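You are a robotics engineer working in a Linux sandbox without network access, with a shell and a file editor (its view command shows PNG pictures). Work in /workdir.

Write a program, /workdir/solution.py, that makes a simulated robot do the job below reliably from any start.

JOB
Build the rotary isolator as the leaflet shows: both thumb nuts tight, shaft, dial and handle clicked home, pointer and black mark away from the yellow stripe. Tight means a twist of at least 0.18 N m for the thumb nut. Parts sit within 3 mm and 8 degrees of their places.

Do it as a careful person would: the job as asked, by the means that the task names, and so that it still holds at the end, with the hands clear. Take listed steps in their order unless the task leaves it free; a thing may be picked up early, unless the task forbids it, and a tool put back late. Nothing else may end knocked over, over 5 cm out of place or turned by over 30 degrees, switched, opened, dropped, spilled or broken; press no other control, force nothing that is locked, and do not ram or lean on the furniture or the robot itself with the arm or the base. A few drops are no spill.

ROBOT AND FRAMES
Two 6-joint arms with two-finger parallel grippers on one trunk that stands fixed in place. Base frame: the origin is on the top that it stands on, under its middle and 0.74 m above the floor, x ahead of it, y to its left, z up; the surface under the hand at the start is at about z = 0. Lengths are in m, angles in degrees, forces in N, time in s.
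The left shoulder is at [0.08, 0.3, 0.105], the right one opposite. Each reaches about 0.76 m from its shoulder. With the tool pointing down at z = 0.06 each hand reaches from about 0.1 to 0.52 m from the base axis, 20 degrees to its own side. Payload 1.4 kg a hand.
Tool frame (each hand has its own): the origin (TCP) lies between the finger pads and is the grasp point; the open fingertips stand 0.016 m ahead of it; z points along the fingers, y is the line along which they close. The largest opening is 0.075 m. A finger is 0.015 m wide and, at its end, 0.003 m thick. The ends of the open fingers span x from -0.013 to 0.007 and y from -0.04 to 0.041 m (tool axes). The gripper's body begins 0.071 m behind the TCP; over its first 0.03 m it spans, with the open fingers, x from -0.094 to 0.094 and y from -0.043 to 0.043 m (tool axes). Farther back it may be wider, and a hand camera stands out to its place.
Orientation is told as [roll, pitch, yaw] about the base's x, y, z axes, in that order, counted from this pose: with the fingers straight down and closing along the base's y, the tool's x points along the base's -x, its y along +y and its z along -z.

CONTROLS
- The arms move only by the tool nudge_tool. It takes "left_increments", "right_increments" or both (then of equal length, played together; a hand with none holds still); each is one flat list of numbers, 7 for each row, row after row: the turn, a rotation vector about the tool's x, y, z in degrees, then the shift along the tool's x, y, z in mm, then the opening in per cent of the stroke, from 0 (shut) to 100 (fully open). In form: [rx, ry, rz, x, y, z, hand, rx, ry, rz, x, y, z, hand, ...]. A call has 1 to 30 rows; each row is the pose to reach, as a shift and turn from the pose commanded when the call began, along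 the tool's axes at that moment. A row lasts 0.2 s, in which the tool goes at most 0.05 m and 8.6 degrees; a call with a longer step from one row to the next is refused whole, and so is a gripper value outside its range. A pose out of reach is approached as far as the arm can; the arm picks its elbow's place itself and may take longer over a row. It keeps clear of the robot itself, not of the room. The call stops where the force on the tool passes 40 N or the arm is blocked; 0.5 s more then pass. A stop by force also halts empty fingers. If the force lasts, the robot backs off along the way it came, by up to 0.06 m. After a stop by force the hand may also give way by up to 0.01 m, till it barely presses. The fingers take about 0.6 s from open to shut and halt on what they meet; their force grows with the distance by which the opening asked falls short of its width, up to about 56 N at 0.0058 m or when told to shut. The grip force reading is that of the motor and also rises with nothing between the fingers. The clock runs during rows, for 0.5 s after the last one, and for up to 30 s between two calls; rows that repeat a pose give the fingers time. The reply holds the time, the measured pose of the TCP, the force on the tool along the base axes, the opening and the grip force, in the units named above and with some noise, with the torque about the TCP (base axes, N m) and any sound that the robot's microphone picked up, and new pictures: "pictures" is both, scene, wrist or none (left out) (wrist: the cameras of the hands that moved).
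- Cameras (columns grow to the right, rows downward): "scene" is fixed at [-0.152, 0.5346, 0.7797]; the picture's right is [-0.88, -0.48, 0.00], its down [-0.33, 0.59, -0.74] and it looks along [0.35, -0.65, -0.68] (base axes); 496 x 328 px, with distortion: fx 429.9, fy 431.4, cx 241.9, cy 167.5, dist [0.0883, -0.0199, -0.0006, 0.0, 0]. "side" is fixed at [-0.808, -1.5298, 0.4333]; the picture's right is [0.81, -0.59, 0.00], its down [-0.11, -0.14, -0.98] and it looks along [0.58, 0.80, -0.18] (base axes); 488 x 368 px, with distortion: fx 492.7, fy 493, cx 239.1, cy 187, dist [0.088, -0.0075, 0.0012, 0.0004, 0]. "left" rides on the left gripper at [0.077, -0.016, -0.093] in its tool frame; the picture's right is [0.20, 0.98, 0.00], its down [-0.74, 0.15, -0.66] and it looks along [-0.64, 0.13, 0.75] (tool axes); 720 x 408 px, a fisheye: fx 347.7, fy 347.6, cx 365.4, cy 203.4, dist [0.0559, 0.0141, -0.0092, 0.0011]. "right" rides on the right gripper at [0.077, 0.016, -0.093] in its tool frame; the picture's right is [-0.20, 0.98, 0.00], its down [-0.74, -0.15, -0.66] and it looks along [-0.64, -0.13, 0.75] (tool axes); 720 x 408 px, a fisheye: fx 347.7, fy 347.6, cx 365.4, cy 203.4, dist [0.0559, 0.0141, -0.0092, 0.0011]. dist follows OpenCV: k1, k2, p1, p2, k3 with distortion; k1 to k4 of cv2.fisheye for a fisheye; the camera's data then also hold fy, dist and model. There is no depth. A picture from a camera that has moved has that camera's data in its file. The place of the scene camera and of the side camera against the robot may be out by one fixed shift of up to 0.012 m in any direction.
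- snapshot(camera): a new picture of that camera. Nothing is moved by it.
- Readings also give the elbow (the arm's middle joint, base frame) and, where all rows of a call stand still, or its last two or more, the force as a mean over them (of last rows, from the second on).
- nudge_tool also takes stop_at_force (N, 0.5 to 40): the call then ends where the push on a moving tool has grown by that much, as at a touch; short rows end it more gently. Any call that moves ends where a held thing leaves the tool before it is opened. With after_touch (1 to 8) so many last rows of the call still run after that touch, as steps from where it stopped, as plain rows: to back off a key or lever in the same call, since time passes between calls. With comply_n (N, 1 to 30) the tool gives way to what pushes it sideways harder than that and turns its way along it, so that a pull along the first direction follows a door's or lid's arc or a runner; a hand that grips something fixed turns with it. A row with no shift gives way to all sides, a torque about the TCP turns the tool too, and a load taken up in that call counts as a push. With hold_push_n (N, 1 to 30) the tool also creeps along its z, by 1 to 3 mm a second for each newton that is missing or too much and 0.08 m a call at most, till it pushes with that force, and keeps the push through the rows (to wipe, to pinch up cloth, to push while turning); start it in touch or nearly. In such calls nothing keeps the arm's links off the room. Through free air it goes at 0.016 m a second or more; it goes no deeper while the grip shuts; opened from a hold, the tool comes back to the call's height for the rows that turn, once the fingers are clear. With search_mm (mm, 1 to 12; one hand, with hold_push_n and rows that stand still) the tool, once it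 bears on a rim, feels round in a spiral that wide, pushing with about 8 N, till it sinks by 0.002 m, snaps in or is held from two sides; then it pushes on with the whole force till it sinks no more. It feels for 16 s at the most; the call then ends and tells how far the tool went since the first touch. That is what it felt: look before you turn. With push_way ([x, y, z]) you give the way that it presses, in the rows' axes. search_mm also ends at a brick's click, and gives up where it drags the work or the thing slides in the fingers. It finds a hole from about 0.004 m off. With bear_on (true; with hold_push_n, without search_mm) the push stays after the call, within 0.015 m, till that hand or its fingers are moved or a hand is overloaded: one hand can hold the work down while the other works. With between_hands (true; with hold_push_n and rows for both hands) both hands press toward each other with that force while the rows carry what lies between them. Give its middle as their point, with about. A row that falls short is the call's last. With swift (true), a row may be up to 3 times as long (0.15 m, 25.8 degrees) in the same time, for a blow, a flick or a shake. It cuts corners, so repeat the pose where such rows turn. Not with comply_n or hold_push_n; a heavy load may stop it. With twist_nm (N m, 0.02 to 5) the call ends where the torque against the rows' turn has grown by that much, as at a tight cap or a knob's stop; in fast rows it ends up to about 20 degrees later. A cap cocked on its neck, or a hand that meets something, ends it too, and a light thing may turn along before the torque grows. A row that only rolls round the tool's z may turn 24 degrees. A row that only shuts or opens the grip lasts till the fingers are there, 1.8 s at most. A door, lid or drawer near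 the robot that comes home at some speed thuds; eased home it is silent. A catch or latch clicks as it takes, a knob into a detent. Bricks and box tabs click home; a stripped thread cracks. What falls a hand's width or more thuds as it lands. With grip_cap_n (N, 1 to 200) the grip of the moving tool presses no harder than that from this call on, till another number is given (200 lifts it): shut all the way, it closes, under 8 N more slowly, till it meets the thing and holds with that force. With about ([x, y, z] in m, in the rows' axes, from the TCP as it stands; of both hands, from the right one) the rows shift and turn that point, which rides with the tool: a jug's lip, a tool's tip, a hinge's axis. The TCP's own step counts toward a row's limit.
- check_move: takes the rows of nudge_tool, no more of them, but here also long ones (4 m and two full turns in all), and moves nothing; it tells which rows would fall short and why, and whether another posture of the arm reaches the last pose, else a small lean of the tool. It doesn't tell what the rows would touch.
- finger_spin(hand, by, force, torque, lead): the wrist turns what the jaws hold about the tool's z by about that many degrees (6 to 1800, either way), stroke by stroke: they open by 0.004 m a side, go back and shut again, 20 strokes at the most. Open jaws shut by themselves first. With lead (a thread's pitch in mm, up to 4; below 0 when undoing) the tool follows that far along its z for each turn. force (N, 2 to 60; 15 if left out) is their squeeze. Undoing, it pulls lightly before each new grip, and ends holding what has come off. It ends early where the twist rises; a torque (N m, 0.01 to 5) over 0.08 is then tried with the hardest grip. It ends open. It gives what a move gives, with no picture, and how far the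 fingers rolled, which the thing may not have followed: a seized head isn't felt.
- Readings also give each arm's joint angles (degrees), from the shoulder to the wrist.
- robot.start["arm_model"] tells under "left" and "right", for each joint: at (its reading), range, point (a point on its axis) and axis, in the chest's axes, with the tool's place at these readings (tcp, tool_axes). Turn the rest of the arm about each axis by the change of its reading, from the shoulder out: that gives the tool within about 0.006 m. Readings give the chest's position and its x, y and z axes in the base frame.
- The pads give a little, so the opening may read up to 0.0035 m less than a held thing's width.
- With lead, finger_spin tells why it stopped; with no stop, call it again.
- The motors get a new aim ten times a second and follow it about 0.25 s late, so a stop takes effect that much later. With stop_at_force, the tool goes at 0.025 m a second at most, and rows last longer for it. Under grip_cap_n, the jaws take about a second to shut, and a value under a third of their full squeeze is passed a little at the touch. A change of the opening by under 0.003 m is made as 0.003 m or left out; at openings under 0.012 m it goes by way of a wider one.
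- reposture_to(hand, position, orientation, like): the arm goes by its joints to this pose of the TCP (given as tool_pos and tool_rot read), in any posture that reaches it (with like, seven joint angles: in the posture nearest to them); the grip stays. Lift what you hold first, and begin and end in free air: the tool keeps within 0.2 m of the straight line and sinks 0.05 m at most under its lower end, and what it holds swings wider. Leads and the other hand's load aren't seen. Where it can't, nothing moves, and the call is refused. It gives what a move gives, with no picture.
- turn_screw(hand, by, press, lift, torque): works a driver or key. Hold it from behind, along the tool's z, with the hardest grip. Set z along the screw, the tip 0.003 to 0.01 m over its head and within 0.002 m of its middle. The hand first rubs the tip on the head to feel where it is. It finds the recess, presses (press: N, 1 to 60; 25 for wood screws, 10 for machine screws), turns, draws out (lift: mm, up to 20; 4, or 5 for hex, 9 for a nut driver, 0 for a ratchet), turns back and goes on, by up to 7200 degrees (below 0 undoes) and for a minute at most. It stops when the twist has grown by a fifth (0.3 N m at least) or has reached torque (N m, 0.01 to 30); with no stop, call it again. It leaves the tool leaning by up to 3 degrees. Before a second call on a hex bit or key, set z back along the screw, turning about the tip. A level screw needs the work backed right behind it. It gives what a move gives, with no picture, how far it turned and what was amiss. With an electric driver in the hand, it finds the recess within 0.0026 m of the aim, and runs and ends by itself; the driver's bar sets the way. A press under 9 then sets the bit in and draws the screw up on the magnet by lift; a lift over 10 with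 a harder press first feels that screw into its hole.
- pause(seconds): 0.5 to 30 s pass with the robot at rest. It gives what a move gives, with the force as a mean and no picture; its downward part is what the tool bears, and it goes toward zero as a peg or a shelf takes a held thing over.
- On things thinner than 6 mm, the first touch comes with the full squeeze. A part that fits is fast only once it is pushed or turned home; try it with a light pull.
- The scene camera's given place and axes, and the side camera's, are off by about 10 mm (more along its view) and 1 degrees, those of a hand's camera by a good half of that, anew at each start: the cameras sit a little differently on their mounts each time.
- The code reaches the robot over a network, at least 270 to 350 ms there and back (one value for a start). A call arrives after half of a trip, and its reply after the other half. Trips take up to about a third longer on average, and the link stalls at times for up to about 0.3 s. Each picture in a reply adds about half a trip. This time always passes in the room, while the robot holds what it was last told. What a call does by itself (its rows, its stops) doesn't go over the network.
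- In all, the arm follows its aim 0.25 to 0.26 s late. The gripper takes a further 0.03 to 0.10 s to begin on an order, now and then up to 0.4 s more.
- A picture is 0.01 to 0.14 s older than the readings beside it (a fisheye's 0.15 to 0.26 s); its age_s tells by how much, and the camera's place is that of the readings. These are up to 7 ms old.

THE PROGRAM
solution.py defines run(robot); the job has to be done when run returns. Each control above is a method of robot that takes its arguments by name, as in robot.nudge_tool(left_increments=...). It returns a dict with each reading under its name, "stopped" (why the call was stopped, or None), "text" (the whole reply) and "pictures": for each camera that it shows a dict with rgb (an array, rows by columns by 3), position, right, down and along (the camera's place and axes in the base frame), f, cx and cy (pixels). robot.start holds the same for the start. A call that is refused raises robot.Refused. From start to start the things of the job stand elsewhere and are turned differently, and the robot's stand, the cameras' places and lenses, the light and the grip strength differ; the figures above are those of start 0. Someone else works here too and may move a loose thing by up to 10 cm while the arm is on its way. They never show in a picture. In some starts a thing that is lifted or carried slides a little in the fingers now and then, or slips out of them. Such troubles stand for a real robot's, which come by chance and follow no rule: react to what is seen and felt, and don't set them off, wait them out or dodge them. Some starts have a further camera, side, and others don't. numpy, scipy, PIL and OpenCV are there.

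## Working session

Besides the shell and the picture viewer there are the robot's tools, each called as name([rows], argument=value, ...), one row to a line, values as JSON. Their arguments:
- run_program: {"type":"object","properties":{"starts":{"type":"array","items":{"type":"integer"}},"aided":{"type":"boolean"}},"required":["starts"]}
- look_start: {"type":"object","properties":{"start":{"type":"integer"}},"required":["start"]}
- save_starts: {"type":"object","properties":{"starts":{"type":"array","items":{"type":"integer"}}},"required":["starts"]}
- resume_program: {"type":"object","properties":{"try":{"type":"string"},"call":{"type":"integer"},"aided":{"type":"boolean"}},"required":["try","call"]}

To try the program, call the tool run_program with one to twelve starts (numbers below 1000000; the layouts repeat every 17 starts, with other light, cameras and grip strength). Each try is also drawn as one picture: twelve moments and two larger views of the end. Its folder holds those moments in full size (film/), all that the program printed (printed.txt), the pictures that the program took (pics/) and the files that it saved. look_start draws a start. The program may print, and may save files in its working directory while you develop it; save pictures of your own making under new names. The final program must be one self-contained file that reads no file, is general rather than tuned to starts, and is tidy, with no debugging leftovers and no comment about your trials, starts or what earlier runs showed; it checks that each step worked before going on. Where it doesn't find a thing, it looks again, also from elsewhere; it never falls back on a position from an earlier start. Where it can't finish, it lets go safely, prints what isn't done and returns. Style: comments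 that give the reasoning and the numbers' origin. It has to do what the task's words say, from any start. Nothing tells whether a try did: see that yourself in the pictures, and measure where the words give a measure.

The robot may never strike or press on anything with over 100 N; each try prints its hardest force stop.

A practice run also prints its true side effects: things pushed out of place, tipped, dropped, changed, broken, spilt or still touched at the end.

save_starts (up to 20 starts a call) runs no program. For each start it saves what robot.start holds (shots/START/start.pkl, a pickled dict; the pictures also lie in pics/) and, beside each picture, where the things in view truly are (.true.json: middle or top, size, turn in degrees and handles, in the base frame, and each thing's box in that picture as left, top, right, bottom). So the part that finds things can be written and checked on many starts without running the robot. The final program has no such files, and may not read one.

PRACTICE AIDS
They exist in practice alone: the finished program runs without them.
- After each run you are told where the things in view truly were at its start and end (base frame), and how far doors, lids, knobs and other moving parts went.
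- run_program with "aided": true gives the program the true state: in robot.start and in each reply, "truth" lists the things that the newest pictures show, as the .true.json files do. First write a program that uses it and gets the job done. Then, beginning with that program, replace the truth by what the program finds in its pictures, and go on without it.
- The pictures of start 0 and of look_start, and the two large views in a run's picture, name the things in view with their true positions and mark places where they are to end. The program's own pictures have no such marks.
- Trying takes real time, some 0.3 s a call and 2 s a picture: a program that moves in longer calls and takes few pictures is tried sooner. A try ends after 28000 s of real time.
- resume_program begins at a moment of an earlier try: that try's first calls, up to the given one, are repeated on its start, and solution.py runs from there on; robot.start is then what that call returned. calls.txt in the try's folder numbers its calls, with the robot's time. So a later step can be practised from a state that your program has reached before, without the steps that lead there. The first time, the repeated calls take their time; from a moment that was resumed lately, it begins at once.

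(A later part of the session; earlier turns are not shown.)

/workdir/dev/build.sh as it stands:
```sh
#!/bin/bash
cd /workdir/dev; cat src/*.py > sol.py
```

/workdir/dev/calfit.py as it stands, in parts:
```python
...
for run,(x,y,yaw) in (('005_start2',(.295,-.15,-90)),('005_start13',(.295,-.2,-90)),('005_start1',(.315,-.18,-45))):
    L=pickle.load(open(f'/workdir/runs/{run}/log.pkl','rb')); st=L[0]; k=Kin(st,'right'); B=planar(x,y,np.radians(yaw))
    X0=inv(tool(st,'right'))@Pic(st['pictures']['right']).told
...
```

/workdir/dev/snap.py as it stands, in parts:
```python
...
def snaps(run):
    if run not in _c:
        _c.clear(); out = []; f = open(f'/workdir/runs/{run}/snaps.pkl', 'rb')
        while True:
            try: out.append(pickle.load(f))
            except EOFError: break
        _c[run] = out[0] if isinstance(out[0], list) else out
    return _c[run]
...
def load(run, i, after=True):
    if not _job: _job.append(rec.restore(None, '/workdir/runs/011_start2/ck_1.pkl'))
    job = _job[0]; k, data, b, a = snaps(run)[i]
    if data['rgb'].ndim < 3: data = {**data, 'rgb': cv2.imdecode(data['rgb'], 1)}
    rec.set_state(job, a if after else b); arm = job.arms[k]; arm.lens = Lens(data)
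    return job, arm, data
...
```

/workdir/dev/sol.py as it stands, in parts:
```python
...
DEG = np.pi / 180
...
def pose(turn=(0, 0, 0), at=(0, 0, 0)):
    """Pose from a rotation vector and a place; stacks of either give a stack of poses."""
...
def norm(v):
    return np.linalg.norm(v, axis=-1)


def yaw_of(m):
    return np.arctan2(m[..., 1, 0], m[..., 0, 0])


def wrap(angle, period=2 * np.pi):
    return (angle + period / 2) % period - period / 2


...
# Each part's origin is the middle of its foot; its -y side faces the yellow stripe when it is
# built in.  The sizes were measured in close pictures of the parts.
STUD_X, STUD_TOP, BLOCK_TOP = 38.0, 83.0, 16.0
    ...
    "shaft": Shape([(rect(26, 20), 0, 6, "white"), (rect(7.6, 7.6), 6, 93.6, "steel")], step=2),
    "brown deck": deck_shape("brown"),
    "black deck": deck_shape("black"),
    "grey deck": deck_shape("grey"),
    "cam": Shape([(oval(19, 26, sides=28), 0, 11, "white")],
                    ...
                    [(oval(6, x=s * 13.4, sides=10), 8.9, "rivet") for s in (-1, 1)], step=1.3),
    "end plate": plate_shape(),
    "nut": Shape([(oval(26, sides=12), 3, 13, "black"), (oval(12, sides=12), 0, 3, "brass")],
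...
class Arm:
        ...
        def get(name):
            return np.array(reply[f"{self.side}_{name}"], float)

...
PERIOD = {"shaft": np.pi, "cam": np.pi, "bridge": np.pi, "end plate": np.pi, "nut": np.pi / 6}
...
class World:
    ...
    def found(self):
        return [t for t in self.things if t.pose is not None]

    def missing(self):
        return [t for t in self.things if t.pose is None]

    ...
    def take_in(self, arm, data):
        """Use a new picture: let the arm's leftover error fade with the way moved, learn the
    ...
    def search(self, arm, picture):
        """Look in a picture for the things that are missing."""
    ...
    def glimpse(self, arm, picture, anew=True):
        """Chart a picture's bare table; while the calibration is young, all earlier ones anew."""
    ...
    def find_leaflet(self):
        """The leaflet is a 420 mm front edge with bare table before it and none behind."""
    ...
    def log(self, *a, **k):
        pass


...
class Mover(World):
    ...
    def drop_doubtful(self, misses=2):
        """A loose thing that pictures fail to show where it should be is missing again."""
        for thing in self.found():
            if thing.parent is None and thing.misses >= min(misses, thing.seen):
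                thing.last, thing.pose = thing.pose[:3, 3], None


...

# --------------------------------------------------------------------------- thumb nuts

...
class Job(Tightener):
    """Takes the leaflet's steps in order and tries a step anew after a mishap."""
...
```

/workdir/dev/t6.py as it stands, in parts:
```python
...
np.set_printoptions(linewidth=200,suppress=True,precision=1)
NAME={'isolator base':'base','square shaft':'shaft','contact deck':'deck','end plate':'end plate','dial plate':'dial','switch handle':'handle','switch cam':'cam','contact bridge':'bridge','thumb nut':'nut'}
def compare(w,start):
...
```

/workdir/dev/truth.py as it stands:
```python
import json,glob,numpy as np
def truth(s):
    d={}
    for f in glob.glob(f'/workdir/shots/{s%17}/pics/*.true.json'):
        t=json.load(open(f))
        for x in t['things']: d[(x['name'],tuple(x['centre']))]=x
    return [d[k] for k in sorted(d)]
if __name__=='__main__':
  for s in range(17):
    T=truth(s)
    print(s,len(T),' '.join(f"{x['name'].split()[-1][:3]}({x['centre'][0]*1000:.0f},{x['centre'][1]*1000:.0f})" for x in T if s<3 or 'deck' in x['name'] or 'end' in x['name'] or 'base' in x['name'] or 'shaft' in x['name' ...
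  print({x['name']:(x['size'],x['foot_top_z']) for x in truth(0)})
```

```bash
cd /workdir/dev; cat /tmp/mem.txt; echo; cat > replay.py <<'EOF'
"""replay the survey pictures of runs through the present code and compare with the truth"""
import sys, time, pickle, rec, snap, sol
from sol import *
from truth import truth
NAMES = {'isolator base': ['base'], 'square shaft': ['shaft'], 'contact deck': ['brown deck', 'black deck', 'grey deck'], 'end plate': ['end plate'], 'dial plate': ['dial'],
         'switch handle': ['handle'], 'switch cam': ['cam'], 'contact bridge': ['bridge'], 'thumb nut': ['nut']}
def true_things(s):
    return [(NAMES[x['name']], np.array(x['centre'][:2]) * 1000, x['yaw'] * DEG) for x in truth(s) if x['name'] in NAMES]
def align(job, T):
    A = np.array([t.pose[:2, 3] for t in job.found() if t.parent is None]); K = [t.kind for t in job.found() if t.parent is None]
    R, c = np.eye(2), np.zeros(2)
    for it in range(8):
        P = A @ R.T + c
        B = np.array([min((p for k, p, _ in T if kind in k), key=lambda p: norm(p - a), default=a + 99) for kind, a in zip(K, P)])
        w = 1 / (1 + (norm(B - P) / (40, 30, 20, 10, 6, 6, 6, 6)[it]) ** 4); w /= w.sum()
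        a0, b0 = w @ A, w @ B; u, _, v = np.linalg.svd((B - b0).T @ ((A - a0) * w[:, None])); R = u @ v; c = b0 - R @ a0
    return R, c
def compare(job, s):
    T = true_things(s); R, c = align(job, T); out = []; worst = 0
    for t in job.found():
        p = R @ t.pose[:2, 3] + c; near = [x for x in T if t.kind in x[0]]
        if not near: continue
        k, q, y = min(near, key=lambda x: norm(x[1] - p)); d = norm(p - q)
        dy = wrap(yaw_of(t.pose) + np.arctan2(R[1, 0], R[0, 0]) - y, PERIOD.get(t.kind, 2 * np.pi)) / DEG
        if d > 8 or (abs(dy) > 8 and t.kind != 'nut'): out.append(f'BAD {t.kind} {p.round()} d={d:.0f} dy={dy:.0f} seen={t.seen}')
        else: worst = max(worst, d)
    return f'worst {worst:.1f} missing {[t.kind for t in job.missing()]} once {[t.kind for t in job.found() if t.seen < 2]} ' + '; '.join(out)
class Stub:
    class Refused(Exception): pass
def replay(run, upto=99, hook=None):
    R = Stub(); R.start = pickle.load(open(f'/workdir/runs/{run}/log.pkl', 'rb'))[0][2]
    S = snap.snaps(run); get = lambda d: d if d['rgb'].ndim == 3 else {**d, 'rgb': cv2.imdecode(d['rgb'], 1)}
    R.start = {**R.start, 'pictures': {'right': get(S[0][1]), 'left': get(S[1][1])}}
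    job = Job(R); n = 0
    for i, (k, data, b, a) in enumerate(S[2:upto], 2):
        arm = job.arms[k]; arm.q, arm.opening = b['arms'][k][0]['q'], b['arms'][k][0]['opening']
        rec.say('PIC', i); job.pic = i
        picture = job.take_in(arm, get(data)); job.drop_doubtful(); job.search(arm, picture); job.glimpse(arm, picture)
        if hook: hook(job, arm, picture, i)
        if job.missing(): n = i
        if i in (7, 9, 11) and job.leaflet is None: job.find_leaflet()
    job.find_leaflet()
    return job, n + 1, len(S)
if __name__ == '__main__':
    cv2.setNumThreads(1)
    for run in sys.argv[1:]:
        rec.OUT[0] = open(f'/tmp/rp_{run}.txt', 'w'); t = time.process_time()
        job, n, m = replay(run); print(run, f'{n}/{m} {time.process_time() - t:.0f}s', compare(job, int(run.split('start')[1])), flush=True)
EOF
cat > rp.sh <<'EOF'
#!/bin/bash
cd /workdir/dev; bash build.sh; export OMP_NUM_THREADS=1 OPENBLAS_NUM_THREADS=1
(cd ../runs; ls -d ${@:-025_start1 025_start13 025_start15 027_*}) | while read r; do [ -s ../runs/$r/snaps.pkl ] && echo $r; done | xargs -P2 -n1 python replay.py | sort
EOF
ls ../runs | grep 027; time bash rp.sh
```

```text
317 313 313 314 940 802 1440 1922 2009 2182 2095 1927 1950 892 775 711 556 350 
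027_start17
027_start18
027_start20
027_start21
027_start22
027_start23
027_start24
027_start25
027_start26
027_start27
027_start28
025_start1 17/20 18s worst 3.1 missing [] once [] 
025_start13 19/19 38s worst 2.2 missing ['base', 'black deck', 'grey deck'] once [] 
025_start15 21/21 21s worst 1.7 missing ['shaft'] once [] 
027_start17 7/11 12s worst 2.4 missing [] once [] 
027_start18 21/21 21s worst 1.6 missing ['black deck'] once [] 
027_start20 7/13 10s worst 2.6 missing [] once [] 
027_start21 8/14 14s worst 2.0 missing [] once [] 
027_start22 21/21 38s worst 6.4 missing ['base', 'nut'] once ['shaft', 'dial', 'cam'] 
027_start23 6/10 16s worst 4.6 missing [] once [] 
027_start24 6/11 12s worst 2.8 missing [] once ['cam', 'bridge', 'nut', 'nut'] 
027_start25 5/11 11s worst 1.3 missing [] once ['nut'] 
027_start26 6/17 15s worst 2.9 missing [] once ['grey deck', 'end plate'] 
027_start27 7/17 13s worst 3.0 missing [] once [] 
027_start28 8/11 14s worst 2.2 missing [] once [] 
real	2m16.921s
user	4m18.795s
sys	0m2.060s
```

```bash
cd /workdir/dev; grep -E "PIC|base|finger" /tmp/rp_027_start22.txt | grep -vE "m=0.[0-4]" | head -50; grep -E "new black deck .* m=0.[6-9]" /tmp/rp_027_start18.txt; python snap.py 027_start22 3,4,6,10 0,0,720,408 1.0
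```

```text
  fingers        r m=0.78 e=0.76 b=0.87 k=0.69 n=216 r=119
  fingers        l m=0.70 e=0.83 b=0.61 k=0.49 n=216 r=114
PIC 2
  fingers        r m=0.70 e=0.82 b=0.63 k=0.51 n=216 r=119
  new base       r m=0.76 e=0.61 b=0.87 k=0.96 n=311 r=408 [ 283. -199.    0.]
PIC 3
  new base       r m=0.54 e=0.29 b=0.74 k=0.87 n=207 r=344 [ 355. -121.    0.]
  new base       r m=0.51 e=0.24 b=0.73 k=0.88 n=200 r=345 [ 358. -208.    0.]
PIC 4
  new base       r m=0.51 e=0.36 b=0.53 k=0.82 n=296 r=484 [ 277. -187.    0.]
PIC 5
PIC 6
  new base       r m=0.67 e=0.49 b=0.76 k=0.96 n=278 r=311 [ 304. -118.    0.]
PIC 7
  new base       r m=0.53 e=0.39 b=0.72 k=0.58 n=172 r=350 [ 286. -187.    0.]
PIC 8
  fingers        l m=0.81 e=0.74 b=0.95 k=0.76 n=216 r=114
PIC 9
PIC 10
PIC 11
PIC 12
  new base       l m=0.74 e=0.60 b=0.85 k=0.94 n=271 r=378 [ 295. -109.    0.]
PIC 13
PIC 14
PIC 15
PIC 16
  new base       r m=0.69 e=0.63 b=0.72 k=0.82 n=179 r=395 [ 313. -124.    0.]
PIC 17
PIC 18
PIC 19
  new base       l m=0.57 e=0.48 b=0.60 k=0.75 n=105 r=513 [ 265. -103.    0.]
PIC 20
  new black deck r m=0.90 e=0.87 b=0.94 k=0.94 n=184 r=354 [   1. -178.    0.]
21
```

View /workdir/v/a.png

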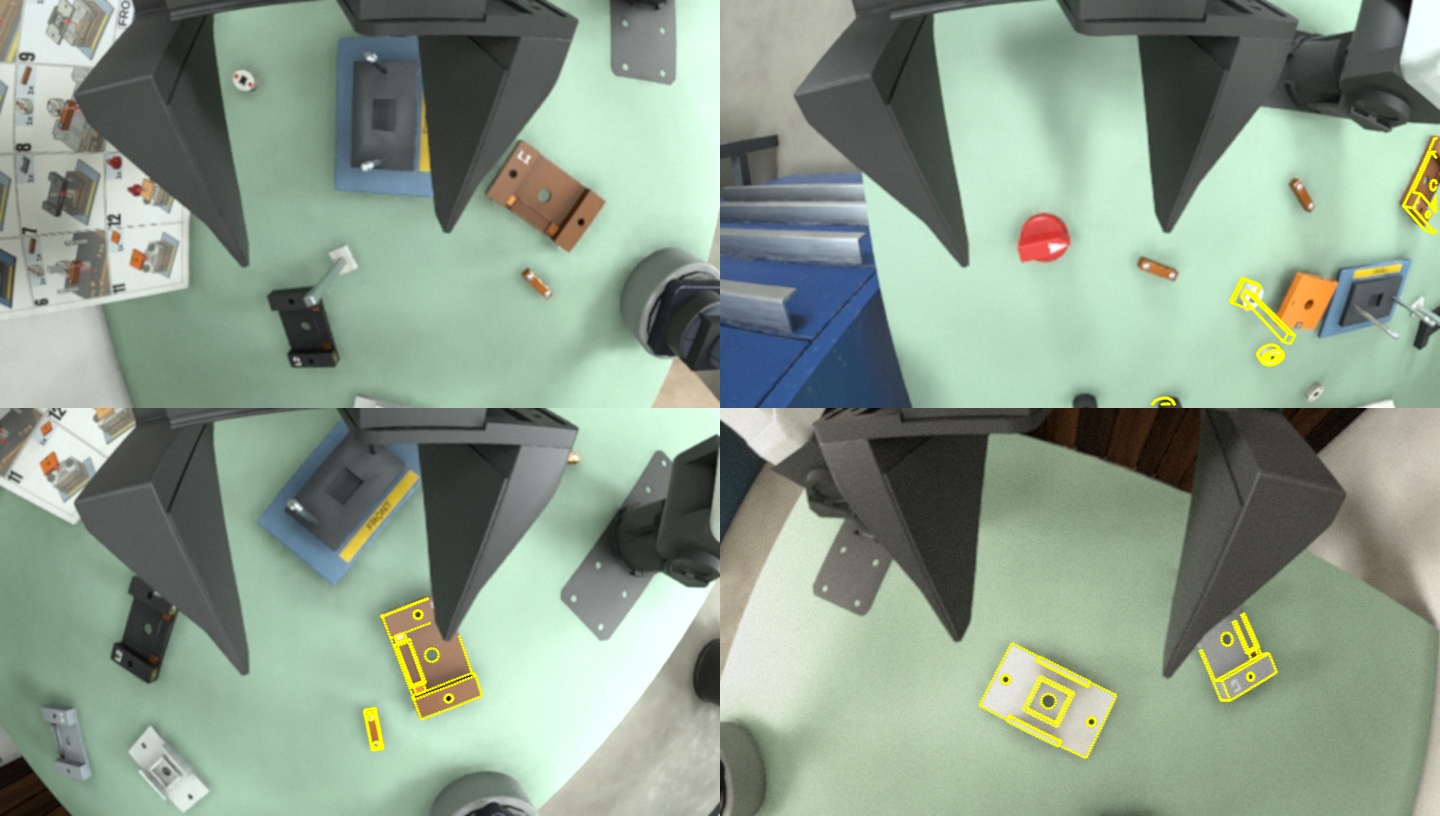

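```bash
cd /workdir; ls; ls dev dev/src; wc -l dev/src/*.py; cat dev/cfg.json; cat dev/build.sh
```

```text
dev
pics
runs
shots
solution.py
start0
v
dev:
__pycache__
baseM.pkl
build.sh
cal.pkl
calfit.py
calmodel.py
cfg.json
deckV.pkl
dimfit.py
drive.py
ed.py
ex.py
exps.py
fake.py
fingfit.py
fingfit2.py
fitparts.py
kin.py
lg.sh
m0.py
mont.py
rec.py
replay.py
rp.sh
show.py
snap.py
sol.py
src
t1.py
t10.py
t11.py
t12.py
t13.py
t14.py
t15.py
t16.py
t17.py
t18.py
t19.py
t2.py
t20.py
t21.py
t22.py
t23.py
t3.py
t4.py
t5.py
t6.py
t7.py
t8.py
t9.py
truth.py
vis.py
walls.py

dev/src:
a_maths.py
b_shapes.py
c_arm.py
d_picture.py
e_world.py
f_moves.py
g_hands.py
h_job.py
i_nuts.py
j_run.py
    91 dev/src/a_maths.py
   227 dev/src/b_shapes.py
   192 dev/src/c_arm.py
   234 dev/src/d_picture.py
   391 dev/src/e_world.py
   319 dev/src/f_moves.py
   289 dev/src/g_hands.py
   197 dev/src/h_job.py
   102 dev/src/i_nuts.py
    66 dev/src/j_run.py
  2108 total
{"until":0}
#!/bin/bash
cd /workdir/dev; cat src/*.py > sol.py
```

```bash
cd /workdir/dev/src; cat a_maths.py b_shapes.py
```

```text
"""Build the rotary isolator of the leaflet."""
import itertools

import cv2
import numpy as np
from scipy.spatial import ConvexHull, cKDTree
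from scipy.spatial.transform import Rotation

# Lengths are millimetres and angles radians; the robot's units are met only at its calls.
DEG = np.pi / 180
UP = np.array([0.0, 0.0, 1.0])
FINGERS_DOWN = np.diag([-1.0, 1.0, -1.0])       # the tool's axes at roll = pitch = yaw = 0
LOT = 250                                       # poses that are worked on at once


# --------------------------------------------------------------------------- poses (4 x 4)

def pose(turn=(0, 0, 0), at=(0, 0, 0)):
    """Pose from a rotation vector and a place; stacks of either give a stack of poses."""
    turn, at = np.broadcast_arrays(np.asarray(turn, float), np.asarray(at, float))
    out = np.zeros(turn.shape[:-1] + (4, 4))
    out[..., :3, :3] = Rotation.from_rotvec(turn.reshape(-1, 3).copy()).as_matrix().reshape(turn.shape + (3,))
    out[..., :3, 3], out[..., 3, 3] = at, 1
    return out


def frame(axes, at):
    """Pose from three nearly square axes (columns) and a place."""
    u, _, v = np.linalg.svd(axes)
    out = pose(at=at)
    out[:3, :3] = u @ v
    return out


def shift(x=0.0, y=0.0, z=0.0, yaw=0.0):
    return pose((0, 0, yaw), (x, y, z))


def twist(v):
    """Pose from six numbers: shift, then rotation vector."""
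    return pose(v[..., 3:], v[..., :3])


def untwist(m):
    turn = Rotation.from_matrix(m[..., :3, :3].reshape(-1, 3, 3)).as_rotvec()
    return np.concatenate([m[..., :3, 3], turn.reshape(m.shape[:-2] + (3,))], -1)


def invert(m):
    out = np.zeros_like(m)
    out[..., :3, :3] = np.swapaxes(m[..., :3, :3], -1, -2)
    out[..., :3, 3] = -(out[..., :3, :3] @ m[..., :3, 3:])[..., 0]
    out[..., 3, 3] = 1
    return out


def place(m, points):
    """The points carried by a pose, or by each of a stack of poses."""
    return points @ np.swapaxes(m[..., :3, :3], -1, -2) + m[..., None, :3, 3]


def skew(a):
    return np.array([[0, -a[2], a[1]], [a[2], 0, -a[0]], [-a[1], a[0], 0.0]])


def adjoint(m):
    """Turns a small twist in the frame m into the same motion told in m's parent."""
    r = m[:3, :3]
    return np.block([[r, skew(m[:3, 3]) @ r], [np.zeros((3, 3)), r]])


def norm(v):
    return np.linalg.norm(v, axis=-1)


def yaw_of(m):
    return np.arctan2(m[..., 1, 0], m[..., 0, 0])


def wrap(angle, period=2 * np.pi):
    return (angle + period / 2) % period - period / 2


def in_lots(function, stack, size=LOT):
    """A function of a long stack, worked out lot by lot to spare memory."""
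    return np.concatenate([function(stack[i:i + size]) for i in range(0, len(stack), size)])


def spreads(mm, degrees):
    """Six standard deviations of a pose; each argument is one number or three."""
    return np.r_[np.ones(3) * mm, np.ones(3) * degrees * DEG]


# --------------------------------------------------------------------------- shapes

class Solids:
    """A union of convex solids, each the hull of its corners."""

    def __init__(self, corner_sets):
        self.corner_sets = [np.asarray(c, float) for c in corner_sets]
        planes = [np.unique(ConvexHull(c).equations.round(6), axis=0) for c in self.corner_sets]
        self.first = np.cumsum([0] + [len(p) for p in planes[:-1]])
        self.normals, self.offsets = np.vstack(planes)[:, :3], np.vstack(planes)[:, 3]
        self.corners = np.vstack(self.corner_sets)
        self.middle = (self.corners.min(0) + self.corners.max(0)) / 2
        self.radius = norm(self.corners - self.middle).max()

    def distance(self, points):
        """Distance to the nearest solid, below 0 inside; near edges it errs on the small side."""
        above = (points @ self.normals.T + self.offsets).astype(np.float32)
        return np.maximum.reduceat(above, self.first, axis=-1).min(-1)

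    def hides(self, eye, points, grow=-0.1):
        """Whether the line from the eye to each point runs through a solid."""
        rate = (points - eye) @ self.normals.T
        rate[rate == 0] = 1e-12
        cut = (grow - self.offsets - self.normals @ eye) / rate
        enters = np.maximum.reduceat(np.where(rate < 0, cut, 0), self.first, axis=1)
        leaves = np.minimum.reduceat(np.where(rate > 0, cut, 1), self.first, axis=1)
        return ((enters < leaves) & (enters < 1) & (leaves > 0)).any(1)


def rect(width, depth, x=0.0, y=0.0):
    return np.array([[-width, -depth], [width, -depth], [width, depth], [-width, depth]]) / 2 + [x, y]


def oval(width, depth=None, x=0.0, y=0.0, sides=16):
    a = np.arange(sides) * 2 * np.pi / sides
    return np.c_[np.cos(a) * width / 2 + x, np.sin(a) * (depth or width) / 2 + y]


def raised(outline, *heights):
    return np.vstack([np.c_[outline, np.full(len(outline), z)] for z in heights])


def outward(outline):
    side = np.roll(outline, -1, 0) - outline
    return np.c_[side[:, 1], -side[:, 0], np.zeros(len(side))] / norm(side)[:, None]


def inset(outline, points):
    """How far each point lies inside a convex outline, seen from above."""
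    normals = outward(outline)[:, :2]
    return ((normals * outline).sum(1) - points[:, :2] @ normals.T).min(1)


def along(a, b, step):
    n = max(1, int(norm(b - a) / step + 0.437))
    return a + (np.arange(n)[:, None] + 0.5) / n * (b - a)


class Shape(Solids):
    """A part as upright prisms (outline, foot, top, colour) with flat marks (outline, height,
    colour) on their upper faces; a mark without colour is a hole.  It is sampled into edge
    points, which a pose is fitted to, and into coloured skin points, which tell parts apart."""

    def __init__(self, prisms, marks=(), step=2.5, holes_below=()):
        super().__init__([raised(outline, foot, top) for outline, foot, top, _ in prisms])
        self.sample_edges(prisms, marks, holes_below, step)
        self.sample_skin(prisms, marks, holes_below, step)
        _, one_per_cell = np.unique((self.points / 4).round(), axis=0, return_index=True)
        self.hull_points = self.points[one_per_cell]
        self.top = self.corners[:, 2].max()
        wider = (self.corners[:, None, :2] + oval(16, sides=8)).reshape(-1, 2)
        wider = wider[ConvexHull(wider).vertices]
        self.ring = raised(np.vstack([along(a, b, 4) for a, b in zip(wider, np.roll(wider, 1, 0))]), 0)

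    def sample_edges(self, prisms, marks, holes_below, step):
        lines = []                                  # from, to, the normals of the two faces
        for outline, foot, top, _ in prisms:
            low, high, normals = raised(outline, foot), raised(outline, top), outward(outline)
            for i in range(len(outline)):
                lines += [(high[i - 1], high[i], UP, normals[i - 1]),
                          (low[i - 1], low[i], -UP, normals[i - 1]),
                          (low[i], high[i], normals[i - 1], normals[i])]
        for outline, z, side in [m[:2] + (UP,) for m in marks] + [h + (-UP,) for h in holes_below]:
            ring = raised(outline, z)
            lines += [(ring[i - 1], ring[i], side, side) for i in range(len(ring))]
        rows = [(p, (b - a) / norm(b - a), n1, n2) for a, b, n1, n2 in lines for p in along(a, b, step)]
        points, ways, n1, n2 = map(np.array, zip(*rows))
        # An edge of a prism is none of the part where a neighbour covers it or carries its face on.
        one, other, both = (self.distance(points + 0.1 * v) < 0 for v in (n1 - n2, n2 - n1, n1 + n2))
        keep = ~((one != other) & ~both | one & other & both) | (n1 == n2).all(1)
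        self.points, self.ways, self.faces = points[keep], ways[keep], (n1[keep], n2[keep])
        self.rounded = ((n1 * n2).sum(1) > 0.8)[keep] & (np.abs(self.ways[:, 2]) > 0.5)

    def sample_skin(self, prisms, marks, holes_below, step):
        def fill(outline, z, pitch, margin):
            low, high = outline.min(0), outline.max(0)
            xs, ys = (along(low[k:k + 1], high[k:k + 1], pitch)[:, 0] for k in (0, 1))
            grid = raised(np.array(list(itertools.product(xs, ys))), z)
            return grid[inset(outline, grid) > margin]

        patches = []                                # points, normal, colour, whether it is a mark
        for outline, foot, top, colour in prisms:
            patches += [(fill(outline, top, 2 * step, 0.7), UP, colour, False),
                        (fill(outline, foot, 2 * step, 0.7), -UP, colour, False)]
            heights = along(np.array([foot]), np.array([top]), 2 * step)[:, 0]
            for i, normal in enumerate(outward(outline)):
                side = along(outline[i], outline[(i + 1) % len(outline)], 2 * step)
                patches.append((raised(side, *heights), normal, colour, False))
        rows = []
        for points, normal, colour, _ in patches:
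            bare = self.distance(points + 0.1 * normal) > 0
            for outline, z, *_ in list(marks) + list(holes_below):
                bare &= (points[:, 2] != z) | (inset(outline, points) < -0.7)
            rows += [(p, normal, colour, False) for p in points[bare]]
        for outline, z, colour in marks:
            if colour:
                pitch = max(1.5, np.ptp(outline, axis=0).prod() ** 0.5 / 4)
                rows += [(p, UP, colour, True) for p in fill(outline, z, pitch, 0.6)]
        self.skin, self.skin_normals, self.skin_colours, self.marked = map(np.array, zip(*rows))

    def edges_seen_from(self, eye):
        """Edge points in view; the seams of a rounded side count only as its outline."""
        one, other = (((eye - self.points) * n).sum(1) > 0 for n in self.faces)
        index = np.flatnonzero(np.where(self.rounded, one != other, one | other))
        return index[~self.hides(eye, self.points[index])]

    def skin_seen_from(self, eye):
        sight = eye - self.skin
        index = np.flatnonzero((sight * self.skin_normals).sum(1) > 0.3 * norm(sight))
        return index[~self.hides(eye, self.skin[index])]


# Each part's origin is the middle of its foot; its -y side faces the yellow stripe when it is
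# built in.  The sizes were measured in close pictures of the parts.
STUD_X, STUD_TOP, BLOCK_TOP = 38.0, 83.0, 16.0
DECK_HEIGHT, DECK_FLOOR, SLOT_Y = 16.0, 4.0, -20.0


def frame_walls(width, depth, wall, y, foot, top, colour):
    return ([(rect(width, wall, 0, y + s * (depth - wall) / 2), foot, top, colour) for s in (-1, 1)]
            + [(rect(wall, depth - 2 * wall, s * (width - wall) / 2, y), foot, top, colour) for s in (-1, 1)])


def deck_shape(colour):
    blocks = [(rect(19, 56, s * 37.5), DECK_FLOOR, DECK_HEIGHT, colour) for s in (-1, 1)]
    holes = [oval(7.1, x=-STUD_X), oval(7.1, x=STUD_X), oval(12)]
    return Shape([(rect(94, 56), 0, DECK_FLOOR, colour)] + blocks
                 + frame_walls(40, 13.5, 1.5, SLOT_Y, DECK_FLOOR, DECK_FLOOR + 3, colour),
                 [(holes[0], DECK_HEIGHT, None), (holes[1], DECK_HEIGHT, None), (holes[2], DECK_FLOOR, None)]
                 + [(rect(7, 9, s * 24.5, SLOT_Y), DECK_FLOOR, "copper") for s in (-1, 1)],
                 holes_below=[(h, 0) for h in holes])


def plate_shape():
    holes = [oval(6.9, x=-STUD_X), oval(6.9, x=STUD_X), oval(11.8)]
    ribs = [(rect(44, 4, 0, s * 26), 5, 13, "white") for s in (-1, 1)]
    return Shape([(rect(94, 56), 0, 5, "white")] + ribs + frame_walls(30, 30, 2.5, 0, 5, 9.7, "white"),
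                 [(h, 5, None) for h in holes], holes_below=[(h, 0) for h in holes])


SHAPES = {
    "base": Shape([(rect(140, 90), 0, 6, "blue"), (rect(94, 56), 6, BLOCK_TOP, "black")]
                  + [(oval(5.4, x=s * STUD_X), BLOCK_TOP, STUD_TOP, "steel") for s in (-1, 1)],
                  [(rect(26.8, 20.8), BLOCK_TOP, "black"), (rect(95, 10, 0, -37.2), 6, "yellow")], step=3),
    "shaft": Shape([(rect(26, 20), 0, 6, "white"), (rect(7.6, 7.6), 6, 93.6, "steel")], step=2),
    "brown deck": deck_shape("brown"),
    "black deck": deck_shape("black"),
    "grey deck": deck_shape("grey"),
    "cam": Shape([(oval(19, 26, sides=28), 0, 11, "white")],
                 [(rect(8.4, 8.4), 11, None)] + [(rect(4, 5, 0, s * 9.4), 11, "red") for s in (-1, 1)],
                 step=1.3, holes_below=[(rect(8.4, 8.4), 0)]),
    "bridge": Shape([(rect(36, 8.9), 0, 8.9, "copper")],
                    [(oval(6, x=s * 13.4, sides=10), 8.9, "rivet") for s in (-1, 1)], step=1.3),
    "end plate": plate_shape(),
    "nut": Shape([(oval(26, sides=12), 3, 13, "black"), (oval(12, sides=12), 0, 3, "brass")],
                 [(oval(6.5), 13, None)], step=1.3),
    "dial": Shape([(rect(56, 56), 15.5, 24, "orange"), (rect(24, 24), 0, 15.5, "orange")],
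                  [(oval(12), 24, None), (rect(8, 8, 0, 24), 24, "ink")], step=2),
    "handle": Shape([(oval(38, sides=32), 0, 12, "red"),
                     (np.array([[-6, -19], [6, -19], [6, 11.5], [0, 19.5], [-6, 11.5]]), 12, 29, "red")],
                    [(np.array([[-3.8, 4], [3.8, 4], [0, 18]]), 29, "white")], step=1.5),
}

# The gripper in the tool's frame, from the robot's description and pictures of the hand.  A
# finger is a wedge that widens to -x and thickens outward; its y counts from its pad.
TIP_Z = 16.0
STROKE = 75.0
FINGER_SECTIONS = [raised(np.array([[back, pad], [front, pad], [front, outer], [back, outer]]), z)
                   for z, back, front, pad, outer in ((TIP_Z + 0.5, -7, 5.5, 0, 3), (-11, -30.5, 6, 0, 8),
                                                      (-35, -53, 6.3, 1, 18), (-50, -74, 6.5, 1.5, 24),
                                                      (-58, -94, 6.5, 1.5, 25), (-71, -94, 6.5, 1.5, 25))]
FINGER = Solids([np.vstack(pair) for pair in zip(FINGER_SECTIONS, FINGER_SECTIONS[1:])])
HAND_BODY = Solids([raised(rect(102, 86, -43), -101, -71),          # rails
                    raised(rect(80, 76, -43), -200, -101),          # motor
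                    raised(rect(80, 40, 35), -135, -105),           # the camera's bracket
                    raised(rect(36, 68, 84), -122, -84)])           # the camera, of either hand


def wire(solids, step):
    """Points on the edges of four-sided solids."""
    pairs = [(i, (i + 1) % 4 + 4 * (i // 4)) for i in range(8)] + [(i, i + 4) for i in range(4)]
    return np.vstack([solids.corners] + [along(c[i], c[j], step) for c in solids.corner_sets
                                         for i, j in pairs if norm(c[i] - c[j]) > step])


FINGER_POINTS, BODY_POINTS = np.unique(wire(FINGER, 11), axis=0), wire(HAND_BODY, 30)


def hand_points(opening):
    finger = FINGER_POINTS + [0, opening / 2, 0]
    return np.vstack([finger, finger * [1, -1, 1], BODY_POINTS])


def hand_distance(points, opening):
    """Distance of points (tool frame) from the gripper."""
    folded = points.copy()
    folded[..., 1] = np.abs(points[..., 1]) - opening / 2
    return np.minimum(FINGER.distance(folded), HAND_BODY.distance(points))


def fingers_hide(eye, points, opening, grow):
    """Whether a finger stands between the eye and each point (tool frame)."""
    root = [0, opening / 2, 0]
    return np.any([FINGER.hides(eye * side - root, points * side - root, grow)
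                   for side in ([1, 1, 1], [1, -1, 1])], axis=0)
```

```bash
cd /workdir/dev/src; cat d_picture.py
```

```text
# --------------------------------------------------------------------------- pictures

class Lens:
    """OpenCV's fisheye model of a hand camera."""

    def __init__(self, data):
        self.focal, self.centre = np.array([data["f"], data["fy"]]), np.array([data["cx"], data["cy"]])
        self.k, self.size = np.array(data["dist"]), np.array(data["rgb"].shape[1::-1])

    def stretch(self, angle):
        a2, k = angle * angle, self.k
        return 1 + a2 * (k[0] + a2 * (k[1] + a2 * (k[2] + a2 * k[3])))

    def project(self, points):
        radius = np.hypot(points[..., 0], points[..., 1]) + 1e-9
        angle = np.minimum(np.arctan2(radius, points[..., 2]), 1.5)
        return points[..., :2] * (angle * self.stretch(angle) / radius)[..., None] * self.focal + self.centre

    def rays(self, pixels):
        flat = (np.asarray(pixels, float) - self.centre) / self.focal
        angle = radius = norm(flat) + 1e-9
        for _ in range(6):
            angle = radius / self.stretch(angle)
        return np.concatenate([flat * (np.sin(angle) / radius)[..., None], np.cos(angle)[..., None]], -1)

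    def shows(self, pixels, border=3):
        return ((pixels > border) & (pixels < self.size - 1 - border)).all(-1)


# A colour is the logarithms of red/green, blue/green and brightness, less those of the table
# nearby, which takes out light and colour cast.  Listed are middle and spread of each paint.
COLOURS = {
    "white": ((0.20, 0.15, 0.15), (0.14, 0.14, 0.35)), "grey": ((0.17, 0.18, -0.15), (0.14, 0.14, 0.35)),
    "black": ((0.17, 0.16, -1.00), (0.16, 0.16, 0.45)), "ink": ((0.30, 0.10, -0.70), (0.25, 0.25, 0.80)),
    "brown": ((0.60, -0.10, -0.60), (0.22, 0.22, 0.50)), "red": ((1.15, 0.15, -0.55), (0.50, 0.20, 0.55)),
    "orange": ((0.75, -0.75, -0.30), (0.28, 0.45, 0.55)), "copper": ((0.75, -0.60, -0.40), (0.35, 0.45, 0.70)),
    "blue": ((-0.10, 0.40, -0.25), (0.18, 0.18, 0.45)), "yellow": ((0.35, -0.80, -0.20), (0.20, 0.40, 0.50)),
    "rivet": ((0.25, 0.10, 0.10), (0.20, 0.20, 0.60)), "brass": ((0.40, -0.50, -0.50), (0.30, 0.40, 0.80)),
}
PAD = 70                                        # pixels round the maps, for shifted look-ups
EDGE_WAYS = 8


def sample(image, pixels, how=cv2.INTER_LINEAR):
    pixels = pixels.astype(np.float32)
    return cv2.remap(image, pixels[..., 0], pixels[..., 1], how, borderMode=cv2.BORDER_REPLICATE)


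class Picture:
    """A hand camera's picture with maps of its colours and of its edges by direction."""

    def __init__(self, data):
        self.lens, self.rgb = Lens(data), data["rgb"].astype(np.float32)
        smooth = cv2.GaussianBlur(self.rgb, (0, 0), 0.8)
        logs = np.log(smooth + 12)
        tint, light = logs[..., ::2] - logs[..., 1:2], logs.mean(2)
        # Under any cast the table has some 20 % more green than it has red and blue.
        green = (tint.sum(2) < -0.2) & (np.abs(tint[..., 0] - tint[..., 1]) < 0.45) & (light > 4.3)
        tint -= np.median(tint[green], axis=0) if green.sum() > 500 else -0.2
        self.table = (norm(tint) < 0.11) & (light > 3.9)
        weight = cv2.resize(self.table.astype(np.float32), None, fx=0.125, fy=0.125, interpolation=cv2.INTER_AREA)
        lit = cv2.resize(light * self.table, weight.shape[::-1], interpolation=cv2.INTER_AREA)
        usual = lit.sum() / (weight.sum() + 1e-6)
        nearby = (cv2.GaussianBlur(lit, (0, 0), 4) + 0.02 * usual) / (cv2.GaussianBlur(weight, (0, 0), 4) + 0.02)
        self.colours = np.dstack([tint, light - cv2.resize(nearby, light.shape[::-1])])
        gx, gy = cv2.Sobel(smooth, -1, 1, 0) / 8, cv2.Sobel(smooth, -1, 0, 1) / 8
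        xx, xy, yy = (gx * gx).sum(2), (gx * gy).sum(2), (gy * gy).sum(2)
        self.layers = {}
        ways = np.arange(EDGE_WAYS) * np.pi / EDGE_WAYS
        across = [np.sqrt(np.maximum(c * c * xx + 2 * c * s * xy + s * s * yy, 0))
                  for c, s in zip(np.cos(ways).tolist(), np.sin(ways).tolist())]
        for k in range(EDGE_WAYS):
            sharp = cv2.dilate(np.maximum(across[k] - across[k - EDGE_WAYS // 2], 0), np.ones((2, 2)))
            self.layers[k] = np.pad(sharp / (sharp + 5), PAD, constant_values=0.2)

    def likeness(self, colour):
        """How well each pixel matches a paint, 0 to 1."""
        if colour not in self.layers:
            middle, spread = np.float32(COLOURS[colour])
            off = (((self.colours - middle) / spread) ** 2).sum(2)
            self.layers[colour] = np.pad(~self.table / (1 + (off / 3) ** 2), PAD, constant_values=0.3)
        return self.layers[colour][PAD:-PAD, PAD:-PAD]

    def look_up(self, keys, pixels, shifts):
        """Mean of the named maps at the pixels, for each shift of them all."""
        width = self.rgb.shape[1] + 2 * PAD
        cells, moves = (pixels.round().astype(int) + PAD) @ [1, width], shifts @ [1, width]
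        total = np.zeros(len(shifts))
        for key in np.unique(keys).tolist():
            if key not in self.layers:
                self.likeness(key)
            total += self.layers[key].ravel()[cells[keys == key, None] + moves].sum(0)
        return total / max(len(keys), 1)

    def edges_near(self, pixels, normals, reach):
        """Offset along each normal to the likeliest edge within reach, and its contrast."""
        steps = np.arange(-reach - 1.5, reach + 1.51, 0.5)
        line = pixels[:, None] + steps[:, None] * normals[:, None]
        beside = normals[:, None, ::-1] * [-1, 1]
        profile = sum(sample(self.rgb, line + a * beside, cv2.INTER_CUBIC) for a in (-1.5, -0.5, 0.5, 1.5)) / 4
        slope = norm(profile[:, 3:] + profile[:, 2:-1] - profile[:, 1:-2] - profile[:, :-3]) / 2
        steps = (steps[3:] + steps[:-3]) / 2
        peak = (slope[:, 1:-1] >= slope[:, 2:]) & (slope[:, 1:-1] > slope[:, :-2])
        merit = peak * np.sqrt(slope[:, 1:-1]) * np.exp(-0.5 * (steps[1:-1] / (0.6 * reach)) ** 2)
        best, row = merit.argmax(1) + 1, np.arange(len(pixels))
        a, b, c = slope[row, best - 1], slope[row, best], slope[row, best + 1]
        found = merit.max(1) > 0
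        return found * (steps[best] + 0.25 * (a - c) / np.minimum(a - 2 * b + c, -1e-6)), found * b


class Sight:
    """What a picture should show of a shape that stands at `view` in the camera's frame.
    `hidden` tells which points of that frame other things cover."""

    def __init__(self, picture, shape, view, hidden, most=500):
        self.picture, self.shape, self.view, self.hidden = picture, shape, view, hidden
        eye = invert(view)[:3, 3]
        edges, skin = shape.edges_seen_from(eye), shape.skin_seen_from(eye)
        skin = skin[shape.skin_colours[skin] != "steel"]        # steel mirrors what is round it
        edges = edges[::len(edges) // most + 1]
        skin = skin[shape.marked[skin] | (np.arange(len(skin)) % (2 * len(skin) // most + 1) == 0)]
        points = place(view, np.vstack([shape.points[edges], shape.skin[skin]]))
        clear = picture.lens.shows(picture.lens.project(points))
        clear[clear] = ~hidden(points[clear])
        self.edges, self.skin = edges[clear[:len(edges)]], skin[clear[len(edges):]]
        self.share, self.shows_marks = len(self.edges) / max(len(edges), 1), shape.marked[self.skin].sum() > 3

    def outline(self, view):
        """Edge points in the camera's frame, their pixels and the edges' normals there."""
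        points = place(view, self.shape.points[self.edges])
        pixels = self.picture.lens.project(points)
        way = self.picture.lens.project(points + 0.1 * self.shape.ways[self.edges] @ view[:3, :3].T) - pixels
        return points, pixels, way[:, ::-1] * [1, -1] / (norm(way)[:, None] + 1e-9)

    def merits(self, view, shifts):
        """Agreement of edges, of the body's colour and of the marks, for each shift in pixels."""
        picture, shape, limit = self.picture, self.shape, self.picture.lens.size - 1
        _, pixels, normals = self.outline(view)
        ways = (np.arctan2(normals[:, 1], normals[:, 0]) * EDGE_WAYS / np.pi).round().astype(int) % EDGE_WAYS
        edges = picture.look_up(ways, pixels.clip(0, limit), shifts)
        pixels = picture.lens.project(place(view, shape.skin[self.skin])).clip(0, limit)
        colours, marked = shape.skin_colours[self.skin], shape.marked[self.skin]
        body = picture.look_up(colours[~marked], pixels[~marked], shifts) if (~marked).sum() > 3 else edges + 0.1
        marks = picture.look_up(colours[marked], pixels[marked], shifts) if self.shows_marks else 0.8 * body
        return edges, body, marks

    def slide(self, view, reach):
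        """The best of the views shifted across the picture by up to `reach` pixels, with its merit."""
        best, reach = np.zeros(2, int), min(int(reach), PAD - 5)
        for span, step in ((reach, 3), (2, 1)) if reach > 6 else ((reach, 1),):
            line = np.arange(-(span // step), span // step + 1) * step
            shifts = best + np.stack(np.meshgrid(line, line), -1).reshape(-1, 2)
            edges, body, marks = self.merits(view, shifts)
            merit = 0.5 * edges + 0.35 * body + 0.15 * marks
            best = shifts[merit.argmax()]
        middle = self.outline(view)[1].mean(0)
        a, b = self.picture.lens.rays([middle, middle + best])
        moved = pose(at=(b - a) * norm(place(view, self.shape.points[self.edges]).mean(0))) @ view
        return merit.max(), moved

    def rates(self, view, points, pixels, directions):
        """Motion of the pixels along these directions for each part of a twist of the shape."""
        project = self.picture.lens.project
        pull = np.stack([((project(points + 0.01 * a) - pixels) * directions).sum(1) / 0.01 for a in view[:3, :3].T], 1)
        return np.c_[pull, np.cross(self.shape.points[self.edges], pull)]


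class Fit:
    """A pose fitted to the edges of a picture, from `start`, drawn toward `expected` as the
    covariance says.  `offset` and `noise` are what the edges alone tell, against `expected`."""

    def __init__(self, sight, start, expected, covariance, reaches=(5, 4, 3, 2, 2)):
        view, stiffness = start, np.linalg.inv(covariance)
        self.merit = self.edge_merit = self.body_merit = self.mark_merit = 0.0
        for turn, reach in enumerate(reaches):
            if turn in (0, 3):
                sight = Sight(sight.picture, sight.shape, view, sight.hidden)
            if len(sight.edges) < 15:
                return
            points, pixels, normals = sight.outline(view)
            off, contrast = sight.picture.edges_near(pixels, normals, reach)
            rates, lone = sight.rates(view, points, pixels, normals), self.lone(pixels, normals)
            trust, scale = lone * contrast ** 2 / (contrast ** 2 + 50), max(0.35, reach / 5)
            offset, step = untwist(invert(expected) @ view), np.zeros(6)
            for _ in range(4):
                weight = trust / (1 + ((off - rates @ step) / scale) ** 2) / (2 * scale) ** 2
                information, pull = (rates.T * weight) @ rates, (rates.T * weight) @ off
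                step = np.linalg.solve(information + stiffness, pull - stiffness @ offset)
            view = view @ twist(step)
        loose = np.linalg.inv(information + np.diag(spreads(100, 60) ** -2))
        self.view, self.sight = view, sight
        self.offset = offset + step + loose @ (pull - information @ step)
        # Errors along one edge go together, and the shapes are true to about 0.1 mm.
        ray = view[:3, :3].T @ view[:3, 3]
        self.noise = 3 * loose + np.diag(spreads(0.08, 0.15) ** 2)
        self.noise[:3, :3] += np.outer(ray, ray) * 0.003 ** 2
        self.edge_merit = (trust * np.exp(-(off - rates @ step) ** 2)).sum() / max(lone.sum(), 1)
        _, self.body_merit, self.mark_merit = (m[0] for m in sight.merits(view, np.zeros((1, 2), int)))
        self.merit = 0.5 * self.edge_merit + 0.3 * self.body_merit + 0.2 * self.mark_merit

    @staticmethod
    def lone(pixels, normals):
        """Edge points with no parallel edge so near that the two would blur into one."""
        a, b = cKDTree(pixels).query_pairs(4.0, output_type="ndarray").T
        apart = np.abs(((pixels[a] - pixels[b]) * normals[a]).sum(1))
        beside = np.abs(((pixels[a] - pixels[b]) * normals[b]).sum(1))
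        close = (np.abs((normals[a] * normals[b]).sum(1)) > 0.95) & (np.minimum(apart, beside) > 0.7) & (apart < 2.3)
        out = np.ones(len(pixels), bool)
        out[a[close]] = out[b[close]] = False
        return out


class FingerOutline:
    """The edges of the open fingers that their own camera sees, as measured in pictures; they
    stand in for a Shape, to find where the camera sits on the hand."""

    LINES = (((5.1, 0, 16), (5.6, 3, 17.2)), ((5.6, 3, 17.2), (5.8, 7.8, -11)), ((5.8, 7.8, -11), (6, 21.8, -45)),
             ((5.1, 0, 16), (6.3, 3.15, -50)), ((5.1, 0, 16), (-6.7, 0.3, 16)),
             ((-6.7, 0.3, 16), (-28.7, 1, -9)), ((-28.7, 1, -9), (-52.3, 2.8, -35)))

    def __init__(self, opening):
        lines = [(np.array(line) + [0, opening / 2 - 0.3, 0]) * [1, s, 1] for line in self.LINES for s in (1, -1)]
        rows = [(p, (b - a) / norm(b - a)) for a, b in lines for p in along(a, b, 2.0)]
        self.points, self.ways = map(np.array, zip(*rows))
        self.skin = np.array([(5.7, s * (opening / 2 + 3.5), z) for z in range(-30, 0, 3) for s in (1, -1)])
        self.skin_colours, self.marked = np.full(len(self.skin), "black"), np.zeros(len(self.skin), bool)

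    def edges_seen_from(self, eye):
        return np.arange(len(self.points))

    def skin_seen_from(self, eye):
        return np.arange(len(self.skin))
```

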